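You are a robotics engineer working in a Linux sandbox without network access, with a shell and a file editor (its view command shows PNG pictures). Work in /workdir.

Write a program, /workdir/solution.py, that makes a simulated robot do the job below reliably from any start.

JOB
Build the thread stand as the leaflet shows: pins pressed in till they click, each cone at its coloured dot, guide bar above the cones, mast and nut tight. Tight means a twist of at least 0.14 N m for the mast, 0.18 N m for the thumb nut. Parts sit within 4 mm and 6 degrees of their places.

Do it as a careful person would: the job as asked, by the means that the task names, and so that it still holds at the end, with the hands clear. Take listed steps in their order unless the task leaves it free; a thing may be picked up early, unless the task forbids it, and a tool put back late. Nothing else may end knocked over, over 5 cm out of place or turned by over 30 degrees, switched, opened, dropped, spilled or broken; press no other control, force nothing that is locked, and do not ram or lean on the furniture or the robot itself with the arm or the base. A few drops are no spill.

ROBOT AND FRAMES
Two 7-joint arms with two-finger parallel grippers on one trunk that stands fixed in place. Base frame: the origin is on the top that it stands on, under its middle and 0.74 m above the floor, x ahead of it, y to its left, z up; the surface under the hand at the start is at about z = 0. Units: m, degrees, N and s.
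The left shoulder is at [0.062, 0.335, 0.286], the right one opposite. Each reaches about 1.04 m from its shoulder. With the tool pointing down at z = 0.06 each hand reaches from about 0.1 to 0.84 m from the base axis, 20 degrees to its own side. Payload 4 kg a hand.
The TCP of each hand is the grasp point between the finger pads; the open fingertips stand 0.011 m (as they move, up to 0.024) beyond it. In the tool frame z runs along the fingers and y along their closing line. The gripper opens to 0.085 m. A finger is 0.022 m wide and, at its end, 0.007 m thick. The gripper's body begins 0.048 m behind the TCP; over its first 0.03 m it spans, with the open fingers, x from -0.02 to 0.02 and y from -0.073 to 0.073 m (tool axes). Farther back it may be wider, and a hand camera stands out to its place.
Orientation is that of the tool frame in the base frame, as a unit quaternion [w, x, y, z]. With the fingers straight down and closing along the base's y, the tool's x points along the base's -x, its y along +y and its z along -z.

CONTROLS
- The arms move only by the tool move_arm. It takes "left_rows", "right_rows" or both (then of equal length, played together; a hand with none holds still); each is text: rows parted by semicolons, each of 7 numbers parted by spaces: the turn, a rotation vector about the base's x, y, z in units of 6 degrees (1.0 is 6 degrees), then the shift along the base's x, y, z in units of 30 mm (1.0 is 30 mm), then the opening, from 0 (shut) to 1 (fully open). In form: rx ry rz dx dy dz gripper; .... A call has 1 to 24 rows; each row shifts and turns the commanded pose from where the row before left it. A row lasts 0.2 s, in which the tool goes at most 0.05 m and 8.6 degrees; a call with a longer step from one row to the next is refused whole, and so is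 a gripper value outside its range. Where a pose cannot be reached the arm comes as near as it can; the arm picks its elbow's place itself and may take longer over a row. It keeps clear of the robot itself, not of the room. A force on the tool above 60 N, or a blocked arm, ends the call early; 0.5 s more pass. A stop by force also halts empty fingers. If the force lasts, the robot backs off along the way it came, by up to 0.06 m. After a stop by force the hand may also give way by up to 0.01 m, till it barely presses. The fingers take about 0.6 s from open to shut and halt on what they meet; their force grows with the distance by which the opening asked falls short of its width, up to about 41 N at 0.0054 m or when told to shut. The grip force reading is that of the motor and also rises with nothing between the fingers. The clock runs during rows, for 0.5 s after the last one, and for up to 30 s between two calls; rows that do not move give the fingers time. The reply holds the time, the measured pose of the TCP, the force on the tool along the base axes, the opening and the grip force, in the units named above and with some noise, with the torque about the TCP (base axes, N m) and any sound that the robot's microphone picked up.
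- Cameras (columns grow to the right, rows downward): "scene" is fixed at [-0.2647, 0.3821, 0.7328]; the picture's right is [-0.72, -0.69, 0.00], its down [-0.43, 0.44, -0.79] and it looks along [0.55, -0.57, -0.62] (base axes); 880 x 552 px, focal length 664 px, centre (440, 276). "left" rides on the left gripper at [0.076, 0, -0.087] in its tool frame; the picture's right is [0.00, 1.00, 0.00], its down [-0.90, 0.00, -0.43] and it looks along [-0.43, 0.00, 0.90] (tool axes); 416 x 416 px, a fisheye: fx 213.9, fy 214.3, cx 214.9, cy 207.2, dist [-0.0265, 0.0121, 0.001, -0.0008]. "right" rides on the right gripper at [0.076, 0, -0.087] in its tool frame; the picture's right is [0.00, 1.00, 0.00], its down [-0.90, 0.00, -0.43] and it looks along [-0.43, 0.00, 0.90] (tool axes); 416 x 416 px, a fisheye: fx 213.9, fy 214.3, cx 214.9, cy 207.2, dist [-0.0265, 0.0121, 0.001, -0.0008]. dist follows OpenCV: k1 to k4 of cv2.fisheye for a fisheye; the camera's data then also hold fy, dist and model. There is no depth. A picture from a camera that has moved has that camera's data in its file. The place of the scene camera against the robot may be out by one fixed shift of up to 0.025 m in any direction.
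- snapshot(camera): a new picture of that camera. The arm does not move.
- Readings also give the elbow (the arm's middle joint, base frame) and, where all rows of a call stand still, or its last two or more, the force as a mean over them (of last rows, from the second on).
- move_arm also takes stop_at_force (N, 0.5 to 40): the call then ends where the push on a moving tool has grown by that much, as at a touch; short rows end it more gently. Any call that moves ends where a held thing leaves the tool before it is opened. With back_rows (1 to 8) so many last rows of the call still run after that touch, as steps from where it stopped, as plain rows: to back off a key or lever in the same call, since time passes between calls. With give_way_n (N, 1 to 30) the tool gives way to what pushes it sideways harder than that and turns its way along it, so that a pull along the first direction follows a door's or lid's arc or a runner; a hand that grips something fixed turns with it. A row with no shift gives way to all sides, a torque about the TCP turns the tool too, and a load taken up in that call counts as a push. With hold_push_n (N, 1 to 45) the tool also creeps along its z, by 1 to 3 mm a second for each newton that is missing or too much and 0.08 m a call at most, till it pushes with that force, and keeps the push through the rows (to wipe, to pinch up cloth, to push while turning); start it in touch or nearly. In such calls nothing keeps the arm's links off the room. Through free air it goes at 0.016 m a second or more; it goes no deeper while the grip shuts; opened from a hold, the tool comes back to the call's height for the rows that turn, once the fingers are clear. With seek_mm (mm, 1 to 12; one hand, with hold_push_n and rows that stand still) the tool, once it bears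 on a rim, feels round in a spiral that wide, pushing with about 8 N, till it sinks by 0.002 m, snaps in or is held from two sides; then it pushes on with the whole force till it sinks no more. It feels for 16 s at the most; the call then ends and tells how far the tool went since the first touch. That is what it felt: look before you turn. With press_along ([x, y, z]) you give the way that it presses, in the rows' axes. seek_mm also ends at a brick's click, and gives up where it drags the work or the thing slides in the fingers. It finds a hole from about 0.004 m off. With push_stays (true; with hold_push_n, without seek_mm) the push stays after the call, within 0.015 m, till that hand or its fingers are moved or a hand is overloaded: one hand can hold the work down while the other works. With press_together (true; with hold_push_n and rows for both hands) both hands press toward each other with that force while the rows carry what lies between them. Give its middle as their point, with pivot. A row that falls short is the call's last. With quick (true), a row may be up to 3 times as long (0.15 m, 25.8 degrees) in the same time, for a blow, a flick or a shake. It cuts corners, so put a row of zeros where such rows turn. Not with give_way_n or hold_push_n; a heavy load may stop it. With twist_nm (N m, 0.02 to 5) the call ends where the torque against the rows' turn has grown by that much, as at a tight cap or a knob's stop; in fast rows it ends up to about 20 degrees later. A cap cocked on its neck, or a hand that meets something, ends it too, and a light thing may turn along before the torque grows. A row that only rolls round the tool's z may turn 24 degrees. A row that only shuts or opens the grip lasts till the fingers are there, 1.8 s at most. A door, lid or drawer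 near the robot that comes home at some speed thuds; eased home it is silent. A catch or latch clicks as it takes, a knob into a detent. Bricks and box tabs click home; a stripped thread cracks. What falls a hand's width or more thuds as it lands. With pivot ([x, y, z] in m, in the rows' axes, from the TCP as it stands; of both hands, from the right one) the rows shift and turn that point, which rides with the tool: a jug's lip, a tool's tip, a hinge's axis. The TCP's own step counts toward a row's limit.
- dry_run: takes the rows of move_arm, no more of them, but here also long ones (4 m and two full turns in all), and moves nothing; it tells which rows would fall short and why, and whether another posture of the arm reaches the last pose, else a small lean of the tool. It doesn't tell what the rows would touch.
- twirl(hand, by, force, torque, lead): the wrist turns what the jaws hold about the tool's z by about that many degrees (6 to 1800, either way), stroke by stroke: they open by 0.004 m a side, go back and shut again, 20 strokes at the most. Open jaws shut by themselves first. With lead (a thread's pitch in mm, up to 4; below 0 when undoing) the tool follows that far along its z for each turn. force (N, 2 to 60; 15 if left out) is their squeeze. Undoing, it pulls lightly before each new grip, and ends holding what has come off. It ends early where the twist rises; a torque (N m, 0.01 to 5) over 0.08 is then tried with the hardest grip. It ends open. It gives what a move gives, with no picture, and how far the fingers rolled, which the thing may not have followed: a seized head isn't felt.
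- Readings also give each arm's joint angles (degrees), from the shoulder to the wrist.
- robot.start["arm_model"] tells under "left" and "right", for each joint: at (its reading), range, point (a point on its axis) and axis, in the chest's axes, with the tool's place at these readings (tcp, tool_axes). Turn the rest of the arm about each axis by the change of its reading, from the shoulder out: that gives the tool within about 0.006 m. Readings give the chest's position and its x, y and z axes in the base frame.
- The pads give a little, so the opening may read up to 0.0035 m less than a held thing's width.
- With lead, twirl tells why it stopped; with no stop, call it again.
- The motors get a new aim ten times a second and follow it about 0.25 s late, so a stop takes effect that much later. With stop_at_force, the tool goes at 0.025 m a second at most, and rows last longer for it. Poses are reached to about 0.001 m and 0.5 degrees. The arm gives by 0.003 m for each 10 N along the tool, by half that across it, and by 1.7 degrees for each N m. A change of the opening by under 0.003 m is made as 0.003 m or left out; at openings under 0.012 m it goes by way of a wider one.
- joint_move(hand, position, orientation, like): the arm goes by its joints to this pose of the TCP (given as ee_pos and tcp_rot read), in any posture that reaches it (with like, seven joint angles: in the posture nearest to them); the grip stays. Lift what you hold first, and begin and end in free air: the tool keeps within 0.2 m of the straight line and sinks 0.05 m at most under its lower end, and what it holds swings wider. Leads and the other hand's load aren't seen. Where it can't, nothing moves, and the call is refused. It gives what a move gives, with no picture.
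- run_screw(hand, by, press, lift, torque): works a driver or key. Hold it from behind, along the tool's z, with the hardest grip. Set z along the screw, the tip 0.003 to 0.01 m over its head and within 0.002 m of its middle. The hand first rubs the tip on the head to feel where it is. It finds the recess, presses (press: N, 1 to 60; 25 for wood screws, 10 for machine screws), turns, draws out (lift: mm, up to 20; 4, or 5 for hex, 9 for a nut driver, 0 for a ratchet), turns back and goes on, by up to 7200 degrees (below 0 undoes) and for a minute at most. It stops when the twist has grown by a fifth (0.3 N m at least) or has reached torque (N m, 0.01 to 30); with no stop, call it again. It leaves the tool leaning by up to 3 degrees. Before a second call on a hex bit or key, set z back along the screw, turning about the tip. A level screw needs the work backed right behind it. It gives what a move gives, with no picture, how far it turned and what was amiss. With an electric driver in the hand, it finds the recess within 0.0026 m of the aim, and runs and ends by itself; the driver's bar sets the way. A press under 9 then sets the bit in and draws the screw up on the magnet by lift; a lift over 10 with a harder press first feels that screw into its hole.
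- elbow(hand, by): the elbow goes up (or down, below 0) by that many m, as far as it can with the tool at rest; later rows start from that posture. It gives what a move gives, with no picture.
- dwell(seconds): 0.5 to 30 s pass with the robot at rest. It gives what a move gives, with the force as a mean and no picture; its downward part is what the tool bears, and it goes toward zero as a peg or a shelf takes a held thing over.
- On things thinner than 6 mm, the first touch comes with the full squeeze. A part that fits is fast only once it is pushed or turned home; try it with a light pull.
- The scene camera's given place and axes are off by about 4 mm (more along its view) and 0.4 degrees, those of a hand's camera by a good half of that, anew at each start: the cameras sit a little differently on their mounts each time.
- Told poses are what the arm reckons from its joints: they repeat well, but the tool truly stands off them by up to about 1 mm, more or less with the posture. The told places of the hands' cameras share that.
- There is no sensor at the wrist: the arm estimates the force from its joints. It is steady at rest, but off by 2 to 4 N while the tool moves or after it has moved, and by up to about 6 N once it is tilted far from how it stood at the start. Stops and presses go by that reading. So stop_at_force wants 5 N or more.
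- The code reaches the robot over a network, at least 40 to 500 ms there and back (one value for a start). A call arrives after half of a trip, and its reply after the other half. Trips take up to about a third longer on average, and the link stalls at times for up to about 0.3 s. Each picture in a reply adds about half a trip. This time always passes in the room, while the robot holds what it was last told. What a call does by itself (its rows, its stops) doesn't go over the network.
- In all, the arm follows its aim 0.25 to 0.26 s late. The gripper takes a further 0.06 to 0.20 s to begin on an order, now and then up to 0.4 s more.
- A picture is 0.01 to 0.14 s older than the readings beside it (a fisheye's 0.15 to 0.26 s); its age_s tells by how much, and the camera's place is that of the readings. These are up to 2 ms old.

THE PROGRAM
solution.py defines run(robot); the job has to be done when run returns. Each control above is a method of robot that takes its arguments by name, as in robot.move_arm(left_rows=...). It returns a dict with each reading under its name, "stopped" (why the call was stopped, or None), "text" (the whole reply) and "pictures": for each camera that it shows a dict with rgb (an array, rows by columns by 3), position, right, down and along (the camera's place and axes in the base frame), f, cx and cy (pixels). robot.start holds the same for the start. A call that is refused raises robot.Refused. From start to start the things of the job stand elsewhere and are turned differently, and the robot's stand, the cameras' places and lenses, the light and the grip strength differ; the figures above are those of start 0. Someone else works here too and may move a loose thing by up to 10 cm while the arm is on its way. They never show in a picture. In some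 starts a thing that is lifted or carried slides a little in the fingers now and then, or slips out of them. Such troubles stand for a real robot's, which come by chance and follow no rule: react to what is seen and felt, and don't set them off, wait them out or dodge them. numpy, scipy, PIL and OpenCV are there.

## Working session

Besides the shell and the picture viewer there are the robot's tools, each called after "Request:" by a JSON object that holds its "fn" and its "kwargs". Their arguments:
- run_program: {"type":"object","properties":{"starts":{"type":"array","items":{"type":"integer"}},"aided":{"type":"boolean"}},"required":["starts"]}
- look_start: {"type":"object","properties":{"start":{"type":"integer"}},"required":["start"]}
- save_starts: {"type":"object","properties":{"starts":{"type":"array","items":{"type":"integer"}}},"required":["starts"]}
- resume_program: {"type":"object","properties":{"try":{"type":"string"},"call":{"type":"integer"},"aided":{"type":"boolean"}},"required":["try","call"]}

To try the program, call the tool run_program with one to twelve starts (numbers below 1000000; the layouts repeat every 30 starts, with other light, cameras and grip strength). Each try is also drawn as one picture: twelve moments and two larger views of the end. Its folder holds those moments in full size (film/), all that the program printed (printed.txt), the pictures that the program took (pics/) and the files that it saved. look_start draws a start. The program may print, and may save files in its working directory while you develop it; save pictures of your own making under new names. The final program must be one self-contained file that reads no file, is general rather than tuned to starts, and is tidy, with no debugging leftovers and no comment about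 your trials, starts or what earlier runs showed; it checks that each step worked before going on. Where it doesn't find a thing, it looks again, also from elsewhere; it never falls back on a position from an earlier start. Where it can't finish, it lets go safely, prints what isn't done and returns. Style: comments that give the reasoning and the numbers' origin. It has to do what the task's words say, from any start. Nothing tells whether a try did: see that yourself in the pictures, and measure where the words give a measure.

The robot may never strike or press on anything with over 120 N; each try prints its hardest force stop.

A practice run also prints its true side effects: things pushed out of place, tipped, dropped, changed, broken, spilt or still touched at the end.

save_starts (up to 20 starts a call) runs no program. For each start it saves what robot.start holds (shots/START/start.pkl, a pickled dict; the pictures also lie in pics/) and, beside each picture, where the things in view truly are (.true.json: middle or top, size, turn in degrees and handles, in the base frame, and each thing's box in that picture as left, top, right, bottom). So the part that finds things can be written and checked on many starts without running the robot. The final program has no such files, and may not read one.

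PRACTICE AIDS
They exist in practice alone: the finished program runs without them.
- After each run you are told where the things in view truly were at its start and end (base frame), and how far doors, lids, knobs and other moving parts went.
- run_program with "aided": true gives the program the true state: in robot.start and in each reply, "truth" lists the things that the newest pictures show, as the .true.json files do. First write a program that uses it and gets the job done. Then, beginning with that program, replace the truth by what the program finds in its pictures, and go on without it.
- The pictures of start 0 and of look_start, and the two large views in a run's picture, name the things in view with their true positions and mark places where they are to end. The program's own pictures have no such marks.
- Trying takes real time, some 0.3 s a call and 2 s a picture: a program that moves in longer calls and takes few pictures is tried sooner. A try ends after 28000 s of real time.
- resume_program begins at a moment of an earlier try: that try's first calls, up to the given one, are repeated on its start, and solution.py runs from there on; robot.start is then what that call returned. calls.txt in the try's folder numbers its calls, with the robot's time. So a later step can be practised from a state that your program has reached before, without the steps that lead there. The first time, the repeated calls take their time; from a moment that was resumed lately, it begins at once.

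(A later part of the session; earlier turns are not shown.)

```bash
cd /workdir && cat src/a_head.py src/b2_parts.py src/e_arm.py
```

```text
"""Builds the thread stand in the leaflet's order: mast, pins, seats, cones, caps, bar, nut.

Everything is found with the two hand cameras, which are first calibrated on the base's dots.
Lengths are in metres, angles in degrees, forces in newtons.
"""
import itertools
import re
from collections import Counter
from contextlib import suppress
from dataclasses import dataclass, field, replace
from functools import cached_property, reduce

import cv2
import numpy as np
from scipy.optimize import least_squares
from scipy.spatial.transform import Rotation

UP = np.array([0.0, 0.0, 1.0])
LEVEL = np.array([1.0, 1.0, 0.0])      # takes the height out of a vector
HANDS = ('left', 'right')


class Trouble(Exception):
    """A step did not work; the caller looks again and retries, or gives up."""

    def __init__(self, reason, lost=None):
        super().__init__(reason)
        self.lost = lost      # a part that is now missing, where it was last known to be


class NoWay(Trouble):
    """An arm has no clear way to its goal; it stands in free air."""
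# ---------------------------------------------------------------- the kit
# All sizes were measured in the hand cameras' pictures or felt with the fingers.

BASE_HALF = (0.155, 0.0425)
BASE_TOP = 0.016
SOCKETS = (-0.122, -0.052, 0.052, 0.122)      # along the base
SOCKET_TOP = 0.027
DOT_SIDE = -0.032                             # each socket's dot lies this far across the base
PIN_SPACING = 0.05                            # in the block that the pins come in
BLOCK_TOP = 0.025
PIN_FOOT, MAST_FOOT = 0.005, 0.012            # heights at which they stand in their holders
LEAFLET_HALF = 0.215
CONE_COLOURS = ('red', 'yellow', 'green', 'blue')


@dataclass(frozen=True)
class Kind:
    name: str
    paint: tuple     # names in COLOURS; a cone has its thread's
    body: tuple      # stacked cylinders: (radius, lower end, upper end) from the part's foot
    rims: tuple      # circles that show as edges: (radius, height)
    width: float     # where it is gripped
    low: float       # the fingertips stay this far above its foot
    mid: float       # the height on its axis that lies on the pads' middle line
    leans: tuple     # of the tool as it fits the part, the best first
    entry: float     # height of its foot above the table where it meets its pin, stud or socket
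    rest: float      # where it comes to bear, before any pressing or screwing
    home: float      # and where it ends
    falls: tuple = ()    # tilts at which its shape lets it lie or lean
    holds: tuple = ()    # heights on its axis at which a fallen one is gripped, the best first

    @property
    def height(self):
        return self.body[-1][2]


LEANS = (0, 12, -12, 24, -24, 36, -36)
STEEL_PAINT = ('wood', 'white', 'grey')      # it passes for any of these; its tint tells more
MAST = Kind('mast', paint=STEEL_PAINT,
            body=((0.009, 0, 0.012), (0.006, 0.012, 0.124), (0.0125, 0.124, 0.15), (0.003, 0.15, 0.172)),
            rims=((0.0125, 0.15),), width=0.025, low=0.128, mid=0.14, leans=LEANS[:5],
            entry=0.030, rest=0.020, home=BASE_TOP, falls=(88.4,), holds=(0.1, 0.08))
PIN = Kind('pin', paint=STEEL_PAINT, body=((0.004, 0, 0.096),),
           rims=((0.0037, 0.0955),), width=0.008, low=0.066, mid=0.083, leans=LEANS,
           entry=0.028, rest=0.021, home=BASE_TOP, falls=(90,), holds=(0.07, 0.05))
# A seat goes 96 mm down its pin, which passes the palm only if the tool leans by 27 degrees or more.
SEAT = Kind('seat', paint=('white', 'grey'), body=((0.024, 0, 0.013),),
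            rims=((0.0235, 0.013), (0.009, 0.013)), width=0.047, low=0.003, mid=0.016, leans=(36, 43, 30, 50),
            entry=0.112, rest=BASE_TOP, home=BASE_TOP, falls=(25, 45, 68, 90), holds=(0.0065,))
# The thread tapers from 21 to 16 mm of radius, between a white foot and a white top.
CONE = Kind('cone', paint=(),
            body=((0.021, 0, 0.004), (0.02, 0.004, 0.017), (0.019, 0.017, 0.03), (0.018, 0.03, 0.043),
                  (0.0167, 0.043, 0.055), (0.013, 0.055, 0.062)),
            rims=((0.013, 0.062), (0.0047, 0.062)), width=0.038, low=0.03, mid=0.046, leans=LEANS,
            entry=0.112, rest=0.029, home=0.029, falls=(95, 180), holds=(0.036, 0.026, 0.046))
CAP = Kind('cap', paint=('black', 'grey'), body=((0.016, 0, 0.0025), (0.012, 0.0025, 0.005), (0.0088, 0.005, 0.016)),
           rims=((0.016, 0.003), (0.0085, 0.016), (0.0043, 0.016)), width=0.017, low=0.0065, mid=0.016, leans=LEANS,
           entry=0.112, rest=0.091, home=0.091, falls=(117, 180), holds=(0.0012,))
BAR = Kind('bar', paint=('black', 'grey'), body=((0.009, 0, 0.012),),
           rims=((0.0035, 0.012),), width=0.018, low=0.003, mid=0.014, leans=(0, 12, 24),
           entry=0.188, rest=0.166, home=0.166)
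NUT = Kind('nut', paint=('yellow',), body=((0.0135, 0, 0.016),),
           rims=((0.0135, 0.016), (0.003, 0.016)), width=0.027, low=0.004, mid=0.014, leans=(0,),
           entry=0.188, rest=0.184, home=0.178, falls=(90,), holds=(0.008,))
STEEL = (MAST, PIN)
BAR_HALF = (0.138, 0.009, 0.006)


@dataclass(eq=False)
class Part:
    kind: Kind
    foot: np.ndarray
    frame: np.ndarray = field(default_factory=lambda: np.eye(3))
    colour: str = ''

    def at(self, point):
        return self.foot + point @ self.frame.T

    @property
    def paint(self):
        return self.kind.paint or (self.colour,)

    @property
    def middle(self):
        return self.at(UP * self.kind.height / 2)

    @property
    def yaw(self):
        """Of the bar's length, or of the way that a fallen part's top points."""
        return np.degrees(np.arctan2(-self.frame[0, 1], self.frame[1, 1]))

    @property
    def tilt(self):
        return np.degrees(np.arccos(np.clip(self.frame[2, 2], -1, 1)))

    @property
    def fallen(self):
        return self.tilt > 10

    @property
    def span(self):
        """The heights of its lowest and its highest point."""
        heights = [self.at(UP * end)[2] + side * radius * norm(self.frame[:2, 2])
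                   for radius, *ends in self.kind.body for end in ends for side in (-1, 1)]
        return min(heights), max(heights)

    def carried(self, origin, frame=np.eye(3)):
        """The same part in the frame that this origin and frame are given in."""
        return Part(self.kind, origin + frame @ self.foot, frame @ self.frame, self.colour)

    def posed(self, middle, tilt, yaw):
        frame = turn('z', yaw) @ turn('y', tilt)
        return Part(self.kind, middle - frame[:, 2] * self.kind.height / 2, frame, self.colour)

    def resting(self, spot, tilt, yaw):
        """The same part on the table, with its middle above the spot."""
        part = self.posed(spot, tilt, yaw)
        return part.carried(-part.span[0] * UP)

    def solids(self):
        if self.kind is BAR:
            return [box(self.middle, BAR_HALF, self.frame)]
        return [rod(self.at(UP * low), self.at(UP * high), radius) for radius, low, high in self.kind.body]

    def balls(self):
        """Balls (x, y, z, radius) that fill out the part."""
        if self.kind is BAR:
            balls = np.array([(x, 0, 0.006, 0.01) for x in np.linspace(-0.13, 0.13, 15)])
        else:
            balls = np.array([(0, 0, z, radius) for radius, low, high in self.kind.body
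                              for z in np.linspace(low, high, int((high - low) / 0.015) + 3)[1:-1]])
        return np.column_stack([self.at(balls[:, :3]), balls[:, 3]])


@dataclass
class Base:
    middle: np.ndarray
    yaw: float

    def at(self, along, across=0.0, height=0.0):
        return self.middle + turn('z', self.yaw) @ [along, across, height]

    def solids(self):
        plate = box(self.at(0, 0, BASE_TOP / 2), (*BASE_HALF, BASE_TOP / 2), turn('z', self.yaw))
        sockets = [rod(self.at(along), self.at(along, 0, SOCKET_TOP), 0.008) for along in SOCKETS]
        return [plate, rod(self.at(0), self.at(0, 0, MAST.entry), 0.003)] + sockets


@dataclass(frozen=True)
class Step:
    """A part and its place along the base."""
    kind: Kind
    along: float = 0.0
    colour: str = ''

    def __str__(self):
        where = f' at socket {SOCKETS.index(self.along) + 1}' if self.along else ''
        return f'{self.colour} {self.kind.name}{where}'.strip()

    def part(self, base, height=None):
        foot = base.at(self.along, 0, self.kind.home if height is None else height)
        return Part(self.kind, foot, turn('z', base.yaw), self.colour)


def under_leaflet(leaflet):
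    edge, frame = leaflet[0], turn('z', leaflet[1])
    return box(edge + frame @ [0.1, 0, 0], (0.1, LEAFLET_HALF, 0.1), frame)


def furniture(leaflet):
    """The leaflet, which leans back by 31 degrees; and, less sure, the carton beside it and the wall."""
    edge, frame = leaflet[0], turn('z', leaflet[1])
    sheet = box(edge + frame @ [0.08, 0, 0.133], (0.004, LEAFLET_HALF + 0.01, 0.157), frame @ turn('y', 31))
    carton = box(edge + frame @ [0.09, -LEAFLET_HALF - 0.2, 0.045], (0.09, 0.17, 0.045), frame)
    return sheet, [carton, box([edge[0] + 0.29, 0, 1], (0.1, 2, 1))]


def holders(parts):
    """The wooden plate under the mast and the block under the pins; both stay when the parts are gone."""
    solids = [rod(part.foot - MAST_FOOT * UP, part.foot, 0.04) for part in parts if part.kind is MAST]
    pins = [part.foot * LEVEL for part in parts if part.kind is PIN]
    if len(pins) > 1:
        first, last = max(itertools.combinations(pins, 2), key=lambda ends: norm(ends[0] - ends[1]))
        yaw = np.degrees(np.arctan2(*(last - first)[1::-1]))
        solids.append(box((first + last) / 2, (norm(last - first) / 2 + 0.028, 0.022, BLOCK_TOP), turn('z', yaw)))
    return solids
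# ---------------------------------------------------------------- one arm

ROW_SHIFT, ROW_TURN = 0.03, 6.0      # the units of move_arm's rows
MOST_ROWS = 24
PARKED = np.array([0, -10, 0, 55, 0, 80, 0.0])   # whole forearm and hand above 0.7 m


class Arm:
    """Keeps one arm's readings and its commanded pose, from which move_arm's rows count."""

    def __init__(self, robot, name):
        self.robot, self.name = robot, name
        self.camera = Camera()
        self.heard = False    # whether a click has sounded since this was last cleared
        self.held = None      # the part in the fingers, in the tool's frame
        self.source = None    # where it stood, and the column in which it was picked up
        self.read(robot.start if name + '_ee_pos' in robot.start else robot.dwell(seconds=0.5))
        self.opening = min(self.width, FULL_OPENING)
        self.aim_here()
        self.ceiling = self.tcp[2]      # the top of the column that it works in

    def read(self, reply):
        w, x, y, z = reply[self.name + '_tcp_rot']
        self.tool = Rotation.from_quat([x, y, z, w]).as_matrix()
        self.tcp = np.array(reply[self.name + '_ee_pos'], float)
        self.joints = np.array(reply[self.name + '_joint angles'], float)
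        self.force = np.array(reply[self.name + '_wrist_force'], float)
        self.width = reply[self.name + '_width']
        self.stopped, self.text = reply.get('stopped') or '', reply.get('text', '')

    def aim_here(self):
        self.aim, self.aim_tool = self.tcp.copy(), self.tool.copy()

    def call(self, control, **arguments):
        self.read(getattr(self.robot, control)(**arguments))
        self.heard |= bool(re.search(r'heard:.*(snap|click)', self.text))
        if self.stopped:
            self.aim_here()
        slipped, load = 'left the tool' in self.stopped, self.held and self.load
        if slipped:
            # The closing fingers may catch the part again by its top: their width then tells.
            self.read(self.robot.dwell(seconds=1.5))
        if self.held and self.width < 0.003:
            self.held = None
            raise Trouble('the part slipped out of the fingers', load)
        if self.held and slipped:
            raise Trouble('the part slipped in the fingers')

    def row(self, shift=(0, 0, 0), rotation=(0, 0, 0)):
        numbers = [*np.divide(rotation, ROW_TURN), *np.divide(shift, ROW_SHIFT),
                   self.opening / FULL_OPENING]
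        return ' '.join(f'{number:.5f}' for number in numbers)

    def rows_to(self, tcp, tool, step):
        rotation = Rotation.from_matrix(tool @ self.aim_tool.T).as_rotvec(degrees=True)
        count = int(max(1, np.ceil(norm(tcp - self.aim) / step), np.ceil(norm(rotation) / 8)))
        return [self.row((tcp - self.aim) / count, rotation / count)] * count

    def play(self, rows, **options):
        self.call('move_arm', **{self.name + '_rows': ';'.join(rows)}, **options)

    def glide(self, tcp, tool=None, step=0.04, **options):
        """Moves in a straight line. False where a touch ended the move early."""
        tcp = np.array(tcp, float)
        tool = self.aim_tool if tool is None else tool
        rows = self.rows_to(tcp, tool, step)
        for first in range(0, len(rows), MOST_ROWS):
            self.play(rows[first:first + MOST_ROWS], **options)
            if self.stopped:
                return False
        self.aim, self.aim_tool = tcp, tool
        return True

    def go(self, tcp, tool=None, step=0.04):
        """A straight move through free air that has to arrive."""
        force = self.force
        for _ in range(3):
            if not self.glide(tcp, tool, step):
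                raise Trouble(f'the {self.name} arm was stopped: {self.stopped}')
            if norm(self.tcp - tcp) < 0.003:
                return
            if norm(self.force) > max(norm(force), 10):
                break
            # After a press the commanded pose lies deeper than the hand: start again from here.
            tool = self.aim_tool
            self.aim_here()
        raise Trouble(f'the {self.name} arm does not reach {np.round(tcp, 3)}')

    def feel_down(self, depth, step=0.0025):
        """Goes down by depth, or till it touches something. True where it touched.

        The force reading wanders by up to 4 N, so 6 N count as a touch; as it can also jump, a touch
        has to come twice. A stop is 0.25 s late: at 2.5 mm a row that adds 3 mm of give, or 10 N.
        """
        floor = self.aim[2] - depth
        return not any(self.glide([*self.aim[:2], floor], step=step, stop_at_force=6) for _ in range(2))

    def reach_down(self, depth):
        """Takes the open fingers down round a part. They may find its support up to 3 mm higher than thought."""
        floor = self.aim[2] - depth
        if self.feel_down(depth, step=0.004):
            if self.tcp[2] > floor + 0.003:
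                raise Trouble('the fingers met something on their way down')
            self.go(self.aim + 0.001 * UP)

    def press(self, travel):
        """Pushes down in steps of 2 mm, or 7 N, till it clicks, has gone that far or pushes with 45 N."""
        floor = self.tcp[2] - travel
        for _ in range(16):
            if self.heard or self.tcp[2] < floor or norm(self.force) > 45:
                break
            self.glide(self.aim - 0.002 * UP)
            dbg('press', self.tcp[2], self.force, self.heard)  # dev

    def withdraw(self, step=0.04):
        """Goes back up the column that it is in."""
        if self.aim[2] < self.ceiling - 0.001:
            self.go([*self.aim[:2], self.ceiling], step=step)

    @property
    def parked(self):
        return np.abs(self.joints - PARKED)[:6].max() < 5

    @property
    def load(self):
        return self.held.carried(self.tcp, self.tool)

    def can_go(self, tcp, tool=None):
        rows = self.rows_to(np.array(tcp), self.aim_tool if tool is None else tool, 0.04)
        return 'fall short' not in self.robot.dry_run(**{self.name + '_rows': ';'.join(rows)})['text']

    def set_opening(self, opening):
        self.opening = float(np.clip(opening, 0, FULL_OPENING))
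        self.play([self.row()])

    def swing(self, joints, tcp=None, tool=None, splits=2):
        """Goes by the joints to that posture; a swing that is refused is made in two halves."""
        in_passing = tcp is None
        if in_passing:
            tcp, tool = forward(self.name, joints)[2:]
        x, y, z, w = Rotation.from_matrix(tool).as_quat()
        try:
            self.call('joint_move', hand=self.name, position=tcp.tolist(),
                      orientation=[w, x, y, z], like=np.round(joints, 1).tolist())
        except self.robot.Refused:
            if not splits:
                raise
            self.swing((self.joints + joints) / 2, splits=splits - 1)
            self.swing(joints, tcp, tool, splits - 1)
        if self.stopped:
            raise Trouble(f'the {self.name} arm was stopped: {self.stopped}')
        self.aim, self.aim_tool = tcp.copy(), tool
        # The way on was only checked from the planned posture, which the robot is free to change.
        if in_passing and np.abs(self.joints - joints).max() > 20:
            raise NoWay(f'the {self.name} arm took another posture')

    def look(self):
        """A picture at rest: it is up to 0.26 s old, so the arm first stands still for longer."""
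        self.call('dwell', seconds=0.5)
        picture = self.robot.snapshot(camera=self.name)['pictures'][self.name]
        _v = View(self.camera, picture, self.tcp, self.tool, self.width); _v.k = len(_pics) - 1; return _v  # dev
        return View(self.camera, picture, self.tcp, self.tool, self.width)
```

```bash
cd /workdir && sed -n 1,300p src/h_job.py
```

```text
# ---------------------------------------------------------------- the job

# The share of its place that a part's paint has to fill: between what shows there with it and without.
# Much of a cone is hidden by its white top, and the bar's place has the black caps behind it.
LEAST_PAINT = {SEAT: 0.6, CONE: 0.2, CAP: 0.6, BAR: 0.72, NUT: 0.4}
LEAST_TORQUE = {MAST: 0.14, NUT: 0.18}      # N m, from the job
TORQUE = {MAST: 0.3, NUT: 0.24}             # the mast has to stay tight while the nut is worked
THREAD_LEAD = 1.0                           # mm, an M6 thread
MOST_SKEW = 4.5                             # of the bar: the job's 6 degrees, less the pictures' error
ATTEMPTS = 10
MOST_PECKS = 25
OFFSETS = table_grid((-0.0045, -0.0045), (0.0046, 0.0046), 0.00025)


def next_offset(touches):
    """Where to try next with a part that was caught at these places, counted from the first aim.

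    The aim is good to about 1 mm, and a miss speaks against the 0.9 mm round it. Where there is a
    chamfer, it rises for 2.8 mm: the lower a touch, the nearer it was. Heights are felt to 0.6 mm.
    """
    touches = np.array(touches)
    apart = norm((OFFSETS[..., None, :] - touches) * LEVEL)
    misfit = np.min([np.var(touches[:, 2] - slope * np.minimum(apart, 0.0028), -1) for slope in (0, 0.8)], 0)
    odds = (np.exp(len(touches) * (misfit.min() - misfit) / (2 * 0.0006 ** 2)) * 0.15 ** (apart < 0.0009).sum(-1)
            / (1 + (norm(OFFSETS) / 0.001) ** 2) ** 1.5)
    return OFFSETS.reshape(-1, 3)[cv2.GaussianBlur(odds, (0, 0), 2).argmax()]


def edgewise(part, width):
    """Whether fingers that have closed to this width hold the bar across its height."""
    return part.kind is BAR and -0.004 < width - BAR.height < 0.002


class Job(Workplace):
    """The handling of the parts, step by step."""

    def __init__(self, robot):
        super().__init__(robot)
        self.failures = (Trouble, robot.Refused, ValueError)      # the last: a fit that has no view to work on
        self.finished = set()         # the steps that are also pressed home or tight, and checked
        self.rolled = Counter()       # degrees that the mast and the nut have been turned

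    # ------------------------------------------------------------ choosing what to pick, and how

    def plan_fetch(self, step, parts):
        """The part, the grip and the column that suit this step best; None if there are none."""
        options = [(grip, part, hand) for part in parts for grip in fitting_grips(part) for hand in HANDS]
        least, plan, places = np.inf, None, {}
        for grip, part, hand in sorted(options, key=lambda option: option[0].cost):
            if grip.cost > least:
                break
            hold = (hand, *grip.held.foot.round(4))
            if hold not in places:
                places[hold] = place_columns(hand, step.part(self.base), grip.held, self.room(hand, placing=step))
            ends = np.array([place.joints for place in places[hold]])
            costs = np.array([place.cost for place in places[hold]])
            if grip.cost + costs.min(initial=np.inf) < least:
                for pick in pick_columns(hand, part, grip, self.room(hand, picking=part)):
                    cost = grip.cost + self.entry_cost(pick) + (costs + swing_cost(ends, pick.joints)).min()
                    if cost < least:
                        least, plan = cost, (part, grip, pick)
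        if plan: dbg('plan', least, plan[2].hand, plan[2].cost, plan[0].foot, plan[1].lean, round(upright_lean(plan[1].held)))  # dev
        return plan

    def plan_relay(self, part):
        """A grip and two columns that take the part to an open spot, as near upright as can be; or None."""
        rooms = {hand: self.room(hand, picking=part) for hand in HANDS}
        spots = self.open_spots(rooms['left'])
        options = []
        for (grip, lean, cost), hand in itertools.product(relay_grips(part), HANDS):
            picks = pick_columns(hand, part, grip, rooms[hand])
            if picks and spots:
                pick = min(picks, key=self.entry_cost)
                options.append((cost + self.entry_cost(pick), grip, pick, lean))
        costs = {}
        for cost, grip, pick, lean in sorted(options, key=lambda option: option[0]):
            if cost > min(costs.values(), default=np.inf) - 30:
                break
            costs.update({(grip, pick, put): cost + put.cost + swing_cost(pick.joints, put.joints)
                          for put in rest_columns(pick.hand, grip, lean, spots, rooms[pick.hand])})
        plans = sorted(costs, key=costs.get)
        if part.kind in STEEL and part.kind is self.step.kind:
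            # It stays lying. Of some 40 of the easier ways to lay it, the one from which it is fetched best.
            laid = {}
            for grip, pick, put in plans[:len(plans) // 2 + 1:len(plans) // 80 + 1]:
                load = grip.held.carried(put.top, put.tool)
                laid[part.resting(load.middle, part.tilt, load.yaw)] = grip, pick, put
            fetch = self.plan_fetch(self.step, laid)
            plans = [laid[fetch[0]]] if fetch else []
        if plans: plan = plans[0]; dbg('note relay', part.kind.name, round(costs[plan]), plan[1].hand, 'lean', plan[0].lean, round(np.degrees(np.arcsin(plan[2].tool[2, 0]))), 'upright', round(upright_lean(plan[0].held)), 'to', plan[2].top)  # dev
        return plans[0] if plans else None

    # ------------------------------------------------------------ picking up and setting down

    def sight(self, view, part):
        """The part where this close view shows it; its edges have to stand out from the wood's grain."""
        seen, score = fit_part(view, part, 0.008)
        dbg('hover', part.kind.name, score, (seen.foot - part.foot)[:2] * 1000, seen.yaw - part.yaw)  # dev
        # Steel mirrors the table and has faint edges. A retry has just had a survey, so less will do.
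        if score > GRAIN * ((1 if part.kind in STEEL else 1.3) - 0.2 * bool(self.attempt)):
            return seen
        # A bar that has dropped onto its side or onto something has other edges: the fingers will tell.
        if part.kind is BAR and self.attempt:
            return part
        self.doubts.append(part.foot)
        raise Trouble(f'the {part.kind.name} is no longer where it was', part)

    def take_hold(self, part, grip, column):
        """Looks closely at the part and grips it; returns the arm and the part as it was seen."""
        kind, tool, seen = part.kind, column.tool, part
        arm = self.enter(column, grip.opening)
        tcp = part.middle - tool @ grip.held.middle
        if not arm.can_go(tcp):
            raise Trouble(f'the {arm.name} arm does not reach the {kind.name}')
        hover = (headroom(grip.held, tool) + 0.016) * UP
        arm.go(tcp + hover, step=0.025)
        arm.robot.tag = 'hover ' + kind.name  # dev
        if part.fallen: arm.look()  # dev
        if not part.fallen:      # a fallen one has had its close look
            seen = self.sight(arm.look(), part)
            tool = turn('z', seen.yaw - part.yaw) @ tool
            arm.go(seen.middle - tool @ grip.held.middle + hover, tool)
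        arm.reach_down(hover[2])
        arm.set_opening(0)
        dbg('width', kind.name, arm.width * 1000, grip.width * 1000)  # dev
        if abs(arm.width - grip.width) > grip.play and not edgewise(part, arm.width):
            self.doubts.append(part.foot)
            raise Trouble(f'the fingers did not close on the {kind.name}', part)
        return arm, seen

    def lift(self, arm, part, grip, column):
        """Notes how the gripped part sits in the fingers, and lifts it."""
        # The pads centre the part between them and turn it parallel to them; the rest stays as it was.
        frame = turn('y', grip.lean - np.degrees(np.arcsin(arm.tool[2, 0]))) @ grip.held.frame
        middle = (part.middle - arm.tcp) @ arm.tool * [1, 0, 1]
        arm.held = Part(part.kind, middle - frame[:, 2] * part.kind.height / 2, frame, part.colour)
        arm.source = part, column
        arm.go(arm.aim + 0.03 * UP, step=0.008)
        arm.withdraw(step=0.02)

    def pick(self, part, grip, column):
        try:
            arm, seen = self.take_hold(part, grip, column)
        finally:
            # If this fails, the part's place counts as unknown, so that it gets a close look.
            self.loose.remove(part)
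        if edgewise(part, arm.width):
            self.lay_flat(arm, seen, grip, column)
            raise Trouble('it lay on its narrow side and has been turned over')
        self.lift(arm, seen, grip, column)
        return arm

    def let_go(self, arm, held):
        """Opens, slides off upward in the pads' plane, and rises with the fingers closed in to pass the mast."""
        arm.held = None
        arm.set_opening(arm.width + FINGER_ROOM if edgewise(held, arm.width)      # the lower finger is near the table
                        else max(arm.width, held.kind.width) + 2 * FINGER_ROOM)
        way = UP - arm.tool[:, 1] * arm.tool[2, 1]
        arm.go(arm.aim + (headroom(held, arm.tool) + PIN_SLIDE * (held.kind is PIN)) * way / way[2], step=0.01)
        arm.set_opening(max(held.kind.width, 0.014))
        arm.withdraw()

    def set_down(self, arm):
        """Lowers the held part till it, or a fingertip, touches, and lets go. It may hang lower than thought."""
        arm.feel_down(max(0.0, arm.load.span[0] - 0.012), step=0.005)
        arm.feel_down(min(0.022, arm.load.span[0] + 0.006))
        load = arm.load
        dbg('note down', load.span[0], round(load.tilt), arm.force)  # dev
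        self.let_go(arm, arm.held)
        return load

    def put_back(self, arm):
        """Returns the held part to where it was taken from."""
        part, column = arm.source
        arm.withdraw(step=0.02)
        self.enter(column)
        arm.go(arm.aim + (part.middle - arm.load.middle) * LEVEL)
        if part.kind in STEEL and not part.fallen:
            entry = BLOCK_TOP if part.kind is PIN else MAST_FOOT + MAST.entry - BASE_TOP
            self.lower(arm, part.foot, entry, entry, part.foot[2])
        self.set_down(arm)
        self.loose.append(part)

    def lay_flat(self, arm, bar, grip, column):
        """Takes the bar, which the fingers have found on its narrow side, by its upper third to an open spot.

        There it is set down rolled by 45 degrees: a section of 18 by 12 mm falls over from 34 on.
        """
        arm.set_opening(BAR.height + FINGER_ROOM)
        arm.go(arm.aim * LEVEL + (BAR.width * 2 / 3 - lowest_tip(BAR.height, arm.tool)) * UP)
        arm.set_opening(0)
        self.lift(arm, bar, grip, column)
        room = self.room(arm.name, picking=bar)
        spots = self.open_spots(room)
        self.enter_best([put for roll in (45, -45) for put in
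                         rest_columns(arm.name, replace(grip, held=arm.held), grip.lean, spots, room, roll)])
        self.set_down(arm)

    def nudge(self, part):
        """Swings one end of a pin or the mast out from what it has rolled against, so that a finger fits in."""
        shifts = {column: both for hand in HANDS if part.fallen and part.kind in STEEL
                  for column, both in nudge_columns(hand, part, self.room(hand, picking=part)).items()}
        if not shifts:
            raise Trouble(f'no hand gets at the {part.kind.name}')
        column = min(shifts, key=self.entry_cost)
        approach, stroke = shifts[column]
        dbg('note nudge', part.middle, round(part.yaw), column.hand, column.cost, column.top, stroke)  # dev
        arm = self.enter(column, 0)
        arm.go(arm.aim * LEVEL + (fingertip(0) + 0.042) * UP, step=0.025)
        arm.reach_down(0.04)
        self.loose.remove(part)
        start = arm.aim
        for shift in (approach, stroke):
            arm.glide(arm.aim + shift, step=0.003, stop_at_force=8)
        arm.go(start + approach, step=0.01)
        arm.withdraw()
        self.inspect(part.carried(stroke))

    def relay(self, wanted):
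        """Takes a part that has fallen or is hemmed in to an open spot, and stands it up if it can.

        Where no hand gets at it, a neighbour is taken away instead; failing that, it is nudged free.
        """
        gaps = {part: clearance(wanted.middle[None], np.zeros(1), part.solids())
                for part in self.loose if part.fallen or part.kind not in STEEL}
        for part in sorted(gaps, key=gaps.get):
            plan = gaps[part] < 0.08 and self.plan_relay(part)
            if plan:
                break
        else:
            self.nudge(wanted)
            return
        grip, pick, put = plan
        arm = self.pick(part, grip, pick)
        self.enter(put)
        load = self.set_down(arm)
        standing = part.resting(load.middle, 0, load.yaw)
        if part.fallen:
            self.inspect(standing)
        else:
            self.loose.append(standing)

    # ------------------------------------------------------------ setting a part on

    def touch_down(self, arm, spot, floor):
        """Takes the held part level to above the spot and lowers it till it touches; its foot's height."""
        for _ in range(3):
            error = (spot - arm.load.foot) * LEVEL
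            if norm(error) < 0.0003:
                break
            arm.go(arm.aim + error, step=0.02)
        arm.feel_down(arm.load.foot[2] - floor)
        dbg('touch', arm.held.kind.name, (arm.load.foot - spot) * 1000, arm.force, arm.heard)  # dev
        return arm.load.foot[2]

    def lower(self, arm, spot, entry, catch, rest):
        """Feels the held part onto its pin or stud, or into its hole. True where it has come to bear.

        Its foot meets these at the height entry, can be caught as low as catch, and bears at rest.
        """
        sink, floor = catch - rest, rest - 0.008
        # A part that bears lower has gone beside its way in; but the bar may have lain with one end on a mat.
        lowest = rest - (0.007 if arm.held.kind is BAR else 0.003)
        # A part that has slid down in the fingers touches early, and could be taken for a caught one.
        # Where the two heights are close, a touch well beside the way in tells them apart.
        unsure = sink < 0.0105
        lift = (0.004 + sink * unsure) * UP
        touches = []

        def back_off():
            touches.append(np.append((arm.load.foot - spot)[:2], min(arm.load.foot[2], catch + 0.001)))
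            arm.go(arm.aim + lift, step=0.008)
        arm.heard = False
        if arm.feel_down(arm.load.foot[2] - entry - 0.005, step=0.004):
            dbg('early', arm.load.foot[2])  # dev
            arm.go(arm.aim + lift, step=0.008)
        for _ in range(MOST_PECKS):
            height = self.touch_down(arm, spot + next_offset(touches) if touches else spot, floor)
            if arm.heard or height < rest + 0.6 * sink:
                return height > lowest or arm.heard
            back_off()
            if unsure:
                unsure = False
                slide = self.touch_down(arm, spot + 0.0065 * arm.tool[:, 1], floor) - catch
                dbg('slide', slide * 1000)  # dev
                back_off()
                if slide > 0.002:
                    arm.held.foot -= slide * arm.tool[2]
                    touches.clear()
        return False

    def set_on(self, arm, step):
        """Takes the held part to its place on the base and lowers it till it bears."""
        kind, target = step.kind, step.part(self.base)
        self.enter_best(place_columns(arm.name, target, arm.held, self.room(arm.name, placing=step)))
        if not arm.can_go(arm.aim + target.foot - arm.load.foot):
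            raise Trouble(f'the {arm.name} arm does not reach the place of the {step}')
        # Seen from the posture that does the work, the base's place takes up the arm's own error.
        arm.robot.tag = 'high ' + kind.name  # dev
        high, in_the_way = arm.look(), arm.load.solids()
```

```bash
cd /workdir && sed -n 300,560p src/h_job.py
```

```text
        high, in_the_way = arm.look(), arm.load.solids()
        self.track_base([high], solids=in_the_way)
        arm.go(arm.aim + self.base.at(step.along, 0, kind.entry + LOOK_HEIGHT) - arm.load.foot, step=0.02)
        arm.robot.tag = 'over ' + kind.name  # dev
        self.track_base([arm.look(), high], solids=in_the_way + arm.load.solids())
        spot = self.base.at(step.along)
        arm.go(arm.aim + (spot - arm.load.foot) * LEVEL)
        # A seat can also be caught on its socket's rim.
        if not self.lower(arm, spot, kind.entry, PIN.entry if kind is SEAT else kind.entry, kind.rest):
            raise Trouble('it does not go on')

    def is_on(self, step, views=()):
        """Whether the part's paint shows at its place, in these views or else from round about."""
        part = step.part(self.base, step.kind.rest)
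        skews = range(-18, 19, 2) if part.kind is BAR else [0]      # the bar is free to turn on its stud
        poses = [part.posed(part.middle, 0, part.yaw + skew) for skew in skews]

        def shown(views):
            dbg('shown', part.kind.name, [round(float(painted_share(view, part)), 2) for view in views])  # dev
            return bool(views) and any(np.median([painted_share(view, pose) for view in views]) > LEAST_PAINT[part.kind]
                                       for pose in poses)
        return shown(views) or shown(self.look_closely(part))

    def bring(self, step):
        """Fetches a part for this step and sets it on."""
        for _ in range(5):      # a cap that is hemmed in and upside down takes three relays or more
            parts = [part for part in self.loose if (part.kind, part.colour) == (step.kind, step.colour)]
            if not parts:
                raise Trouble(f'no loose {step.kind.name} is in view')
            # One that has fallen onto the base would be in the way of the others.
            parts = [part for part in parts if self.base.solids()[0].distance(part.middle * LEVEL) < 0.01] or parts
            plan = self.plan_fetch(step, parts)
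            if plan:
                break
            self.relay(parts[self.attempt % len(parts)])
        else:
            raise Trouble(f'no arm can take the {step.kind.name} to its place')
        arm = self.pick(*plan)
        self.set_on(arm, step)
        # From here on the part belongs to the stand, and is not taken back whatever happens.
        held, arm.held = arm.held, None
        self.done.append(step)
        if step.kind is PIN:
            arm.press(PIN.rest - PIN.home + PIN_SLIDE)
            dbg('click', arm.heard)  # dev
            if arm.heard:
                self.finished.add(step)
        self.let_go(arm, held)
        arm.robot.tag = 'done ' + step.kind.name  # dev
        # The steel parts hardly show; they are checked by the click and the twist.
        if step.kind not in STEEL and not self.is_on(step, [arm.look()]):
            self.done.remove(step)
            raise Trouble('it is not on its place', step.part(self.base))

    # ------------------------------------------------------------ making parts fast

    def press_home(self, step):
        """Presses a pin that did not click in the fingers with their shut tips, which also feel its height."""
        tcp = step.part(self.base, PIN.rest).at(UP * (PIN.height + fingertip(0)))
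        arm = self.enter_best([column for hand in HANDS for column in columns(
            hand, np.tile(tcp, (len(YAWS), 1)), tool_frame(YAWS), (0.03, 0.11), hand_balls(0),
            self.room(hand, placing=step))], 0)
        arm.go(tcp + 0.02 * UP, step=0.02)
        arm.robot.tag = 'press'  # dev
        self.track_base([arm.look()])
        arm.go(self.base.at(step.along, 0, arm.aim[2]))
        arm.heard = False
        there = arm.feel_down(0.03)
        if there:
            arm.press(0.007)
        height = PIN.rest + arm.tcp[2] - tcp[2]
        dbg('note pressed', there, height, arm.heard, arm.force)  # dev
        arm.withdraw()
        if not there:
            self.done.remove(step)
            raise Trouble('it is not in its socket')
        if not arm.heard and height > PIN.home + 0.002:
            raise Trouble('it does not click home')

    def enter_twirl(self, step):
        """Brings a hand above the mast or the nut, with room for as long a stroke as can be."""
        target = step.part(self.base)
        grip = next(standing_grips(target, (0,)))
        for stroke in (720, 130, 70):
            found = [column for hand in HANDS for column in
                     twirl_columns(hand, target, grip, stroke, self.room(hand, placing=step))]
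            if found:
                break
        dbg('twirl', stroke, len(found))  # dev
        return self.enter_best(found, grip.opening), grip, stroke

    def twirl(self, arm, grip, by):
        """Grips the mast or the nut, turns it clockwise and comes up again; returns why it stopped, if it did."""
        kind, tool = grip.held.kind, arm.aim_tool
        rise = headroom(grip.held, tool) + 0.004
        height = max(kind.home, kind.rest - self.rolled[kind] / 360 * THREAD_LEAD / 1000) + rise
        arm.go(self.base.at(0, 0, height) - tool @ grip.held.foot)
        arm.robot.tag = 'twirl ' + kind.name  # dev
        self.track_base([arm.look()])
        arm.go(self.base.at(0, 0, height) - tool @ grip.held.foot)
        start, posture = arm.aim, arm.joints
        arm.reach_down(rise)
        arm.call('twirl', hand=arm.name, by=by, force=15, torque=TORQUE[kind], lead=THREAD_LEAD)
        arm.aim_here()
        stopped, arm.opening = arm.stopped, arm.width
        dbg('twirled', arm.width, arm.text[-300:].replace('\n', ' / '))  # dev
        # The fingers end 4 mm a side wider than what they held.
        if arm.width < kind.width - 0.004:
            self.done.remove(Step(kind))
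            self.rolled[kind] = 0
            raise Trouble('it is not on its stud')
        rolled = re.search(r'fingers rolled: -?([\d.]+)', arm.text)
        self.rolled[kind] += float(rolled[1]) if rolled else by
        arm.set_opening(grip.opening)
        arm.go(start)
        if not stopped:
            arm.swing(posture, start, tool)
        return stopped

    def tighten(self, step):
        """Twirls the mast or the nut till the twist has reached its torque."""
        kind = step.kind
        arm, grip, stroke = self.enter_twirl(step)
        expected = 360 * (kind.rest - kind.home) * 1000 / THREAD_LEAD
        for _ in range(int(1.5 * expected / stroke) + 1):
            stopped = self.twirl(arm, grip, stroke)
            if stopped:
                break
        dbg('rolled', kind.name, self.rolled[kind], stopped)  # dev
        arm.withdraw()
        told = re.search(r'at about ([\d.]+) N m', stopped)
        twist = TORQUE[kind] if 'rose to the torque' in stopped else float(told[1]) if told else 0
        if twist < 1.2 * LEAST_TORQUE[kind]:
            raise Trouble('it does not get tight')
        # An early stop may be the hand meeting something: it has to come again in another posture.
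        if self.rolled[kind] < 0.6 * expected and self.attempt < 2:
            raise Trouble('it stopped turning too early')

    def skewed_bar(self):
        """The bar as it lies, if it is turned too far out of line with the cones; else None."""
        bar = Step(BAR).part(self.base)
        views = self.look_closely(bar)
        if not views:
            raise Trouble('no camera gets a view of the bar')
        self.track_base(views)
        bar = Step(BAR).part(self.base)
        _, skew, _ = fit_level(views, lambda view: part_edges(view, bar), bar.middle, 0.0015, 20,
                               Step(NUT).part(self.base).solids())
        dbg('note skew', skew)  # dev
        return Part(BAR, bar.foot, turn('z', skew) @ bar.frame) if abs(skew) > MOST_SKEW else None

    def straighten(self, bar):
        """Turns the bar back above the cones. Held 60 mm out, it takes some 5 N under a tight nut."""
        options = [(grip, column) for grip in standing_grips(bar, (0,)) if 0.05 < abs(grip.held.foot[0]) < 0.07
                   for hand in HANDS for column in pick_columns(hand, bar, grip, self.room(hand, placing=Step(BAR)))]
        if not options:
            raise Trouble('no hand gets at the bar')
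        grip, column = min(options, key=lambda option: option[0].cost + self.entry_cost(option[1]))
        arm, seen = self.take_hold(bar, grip, column)
        back = turn('z', wrap(self.base.yaw - seen.yaw, 180))
        arm.go(seen.foot + back @ (arm.aim - seen.foot), back @ arm.aim_tool, step=0.003)
        self.let_go(arm, grip.held)

    def align_bar(self):
        for _ in range(4):
            bar = self.skewed_bar()
            if bar is None:
                return
            # Under the tight nut the mast turns with the bar, and anticlockwise it would come loose.
            if Step(NUT) in self.done and wrap(bar.yaw - self.base.yaw, 180) < 0:
                break
            self.straighten(bar)
        raise Trouble('the bar is not above the cones')

    # ------------------------------------------------------------ the whole job

    def carry_out(self, step):
        if step not in self.done:
            self.bring(step)
        if step.kind is PIN and step not in self.finished:
            self.press_home(step)
        if step.kind in TORQUE:
            self.tighten(step)
        if step.kind in (BAR, NUT):
            self.align_bar()
        self.finished.add(step)

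    def clear_hands(self):
        """Puts back what is held, lets go of anything else, and comes up."""
        for arm in self.arms.values():
            if arm.held:
                self.put_back(arm)
            elif arm.opening < arm.width - 0.002:
                arm.set_opening(arm.width + 2 * FINGER_ROOM)
            arm.withdraw()

    def recover(self, step, lost):
        """Takes stock anew, unless the part that was just lost has fallen onto its place."""
        above = lost and lost.kind is step.kind and norm((lost.foot - self.base.at(step.along))[:2]) < 0.004
        # Upright steel hardly shows: it counts as there, till the fingers have felt for it.
        if above and step not in self.done and (step.kind in STEEL or self.is_on(step)):
            self.done.append(step)
            return
        self.resurvey()
        if (step not in self.done and step.kind not in STEEL and self.missing()[step.kind, step.colour]
                and self.is_on(step)):
            self.done.append(step)

    def persist(self, step=None):
        """Carries out a step, or with none gets the bearings; after a failure it looks and tries again."""
        self.step, self.lost, lost = step, None, None
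        for self.attempt in range(ATTEMPTS):
            try:
                if self.attempt:
                    self.clear_hands()
                if step is None:
                    return self.get_bearings()
                if self.attempt:
                    self.recover(step, lost)
                return self.carry_out(step)
            except self.failures as failure:
                dbg('TROUBLE', failure)  # dev
                lost = getattr(failure, 'lost', None)
                self.lost = lost or self.lost
                print(f'{step or "survey"}: {failure}')
                for arm in self.arms.values(): arm.robot.tag = 'trouble'; arm.parked or dev_snap(arm)  # dev
        raise Trouble(f'the {step or "survey"} failed {ATTEMPTS} times')

    def stand_down(self):
        """Leaves the hands empty and parked, as far as that can be done."""
        with suppress(*self.failures):
            self.clear_hands()
        for arm in self.arms.values():
            with suppress(*self.failures):
                if arm.held:
                    self.set_down(arm)
                arm.withdraw()
                self.park(arm)

    def build(self):
        try:
            self.persist()
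            for step in self.steps:
                dbg('=====', str(step))  # dev
                self.persist(step)
            print('The thread stand is built.')
        except Trouble as trouble:
            left = ', '.join(str(step) for step in self.steps if step not in self.finished)
            print(f'Stopped: {trouble}. Not done: {left or "all steps"}.')
        self.stand_down()


def run(robot):
    robot = Recorder(robot); job = Job(robot); _ctx.append(lambda: dev_ctx(job)); return job.build()  # dev
    Job(robot).build()
```

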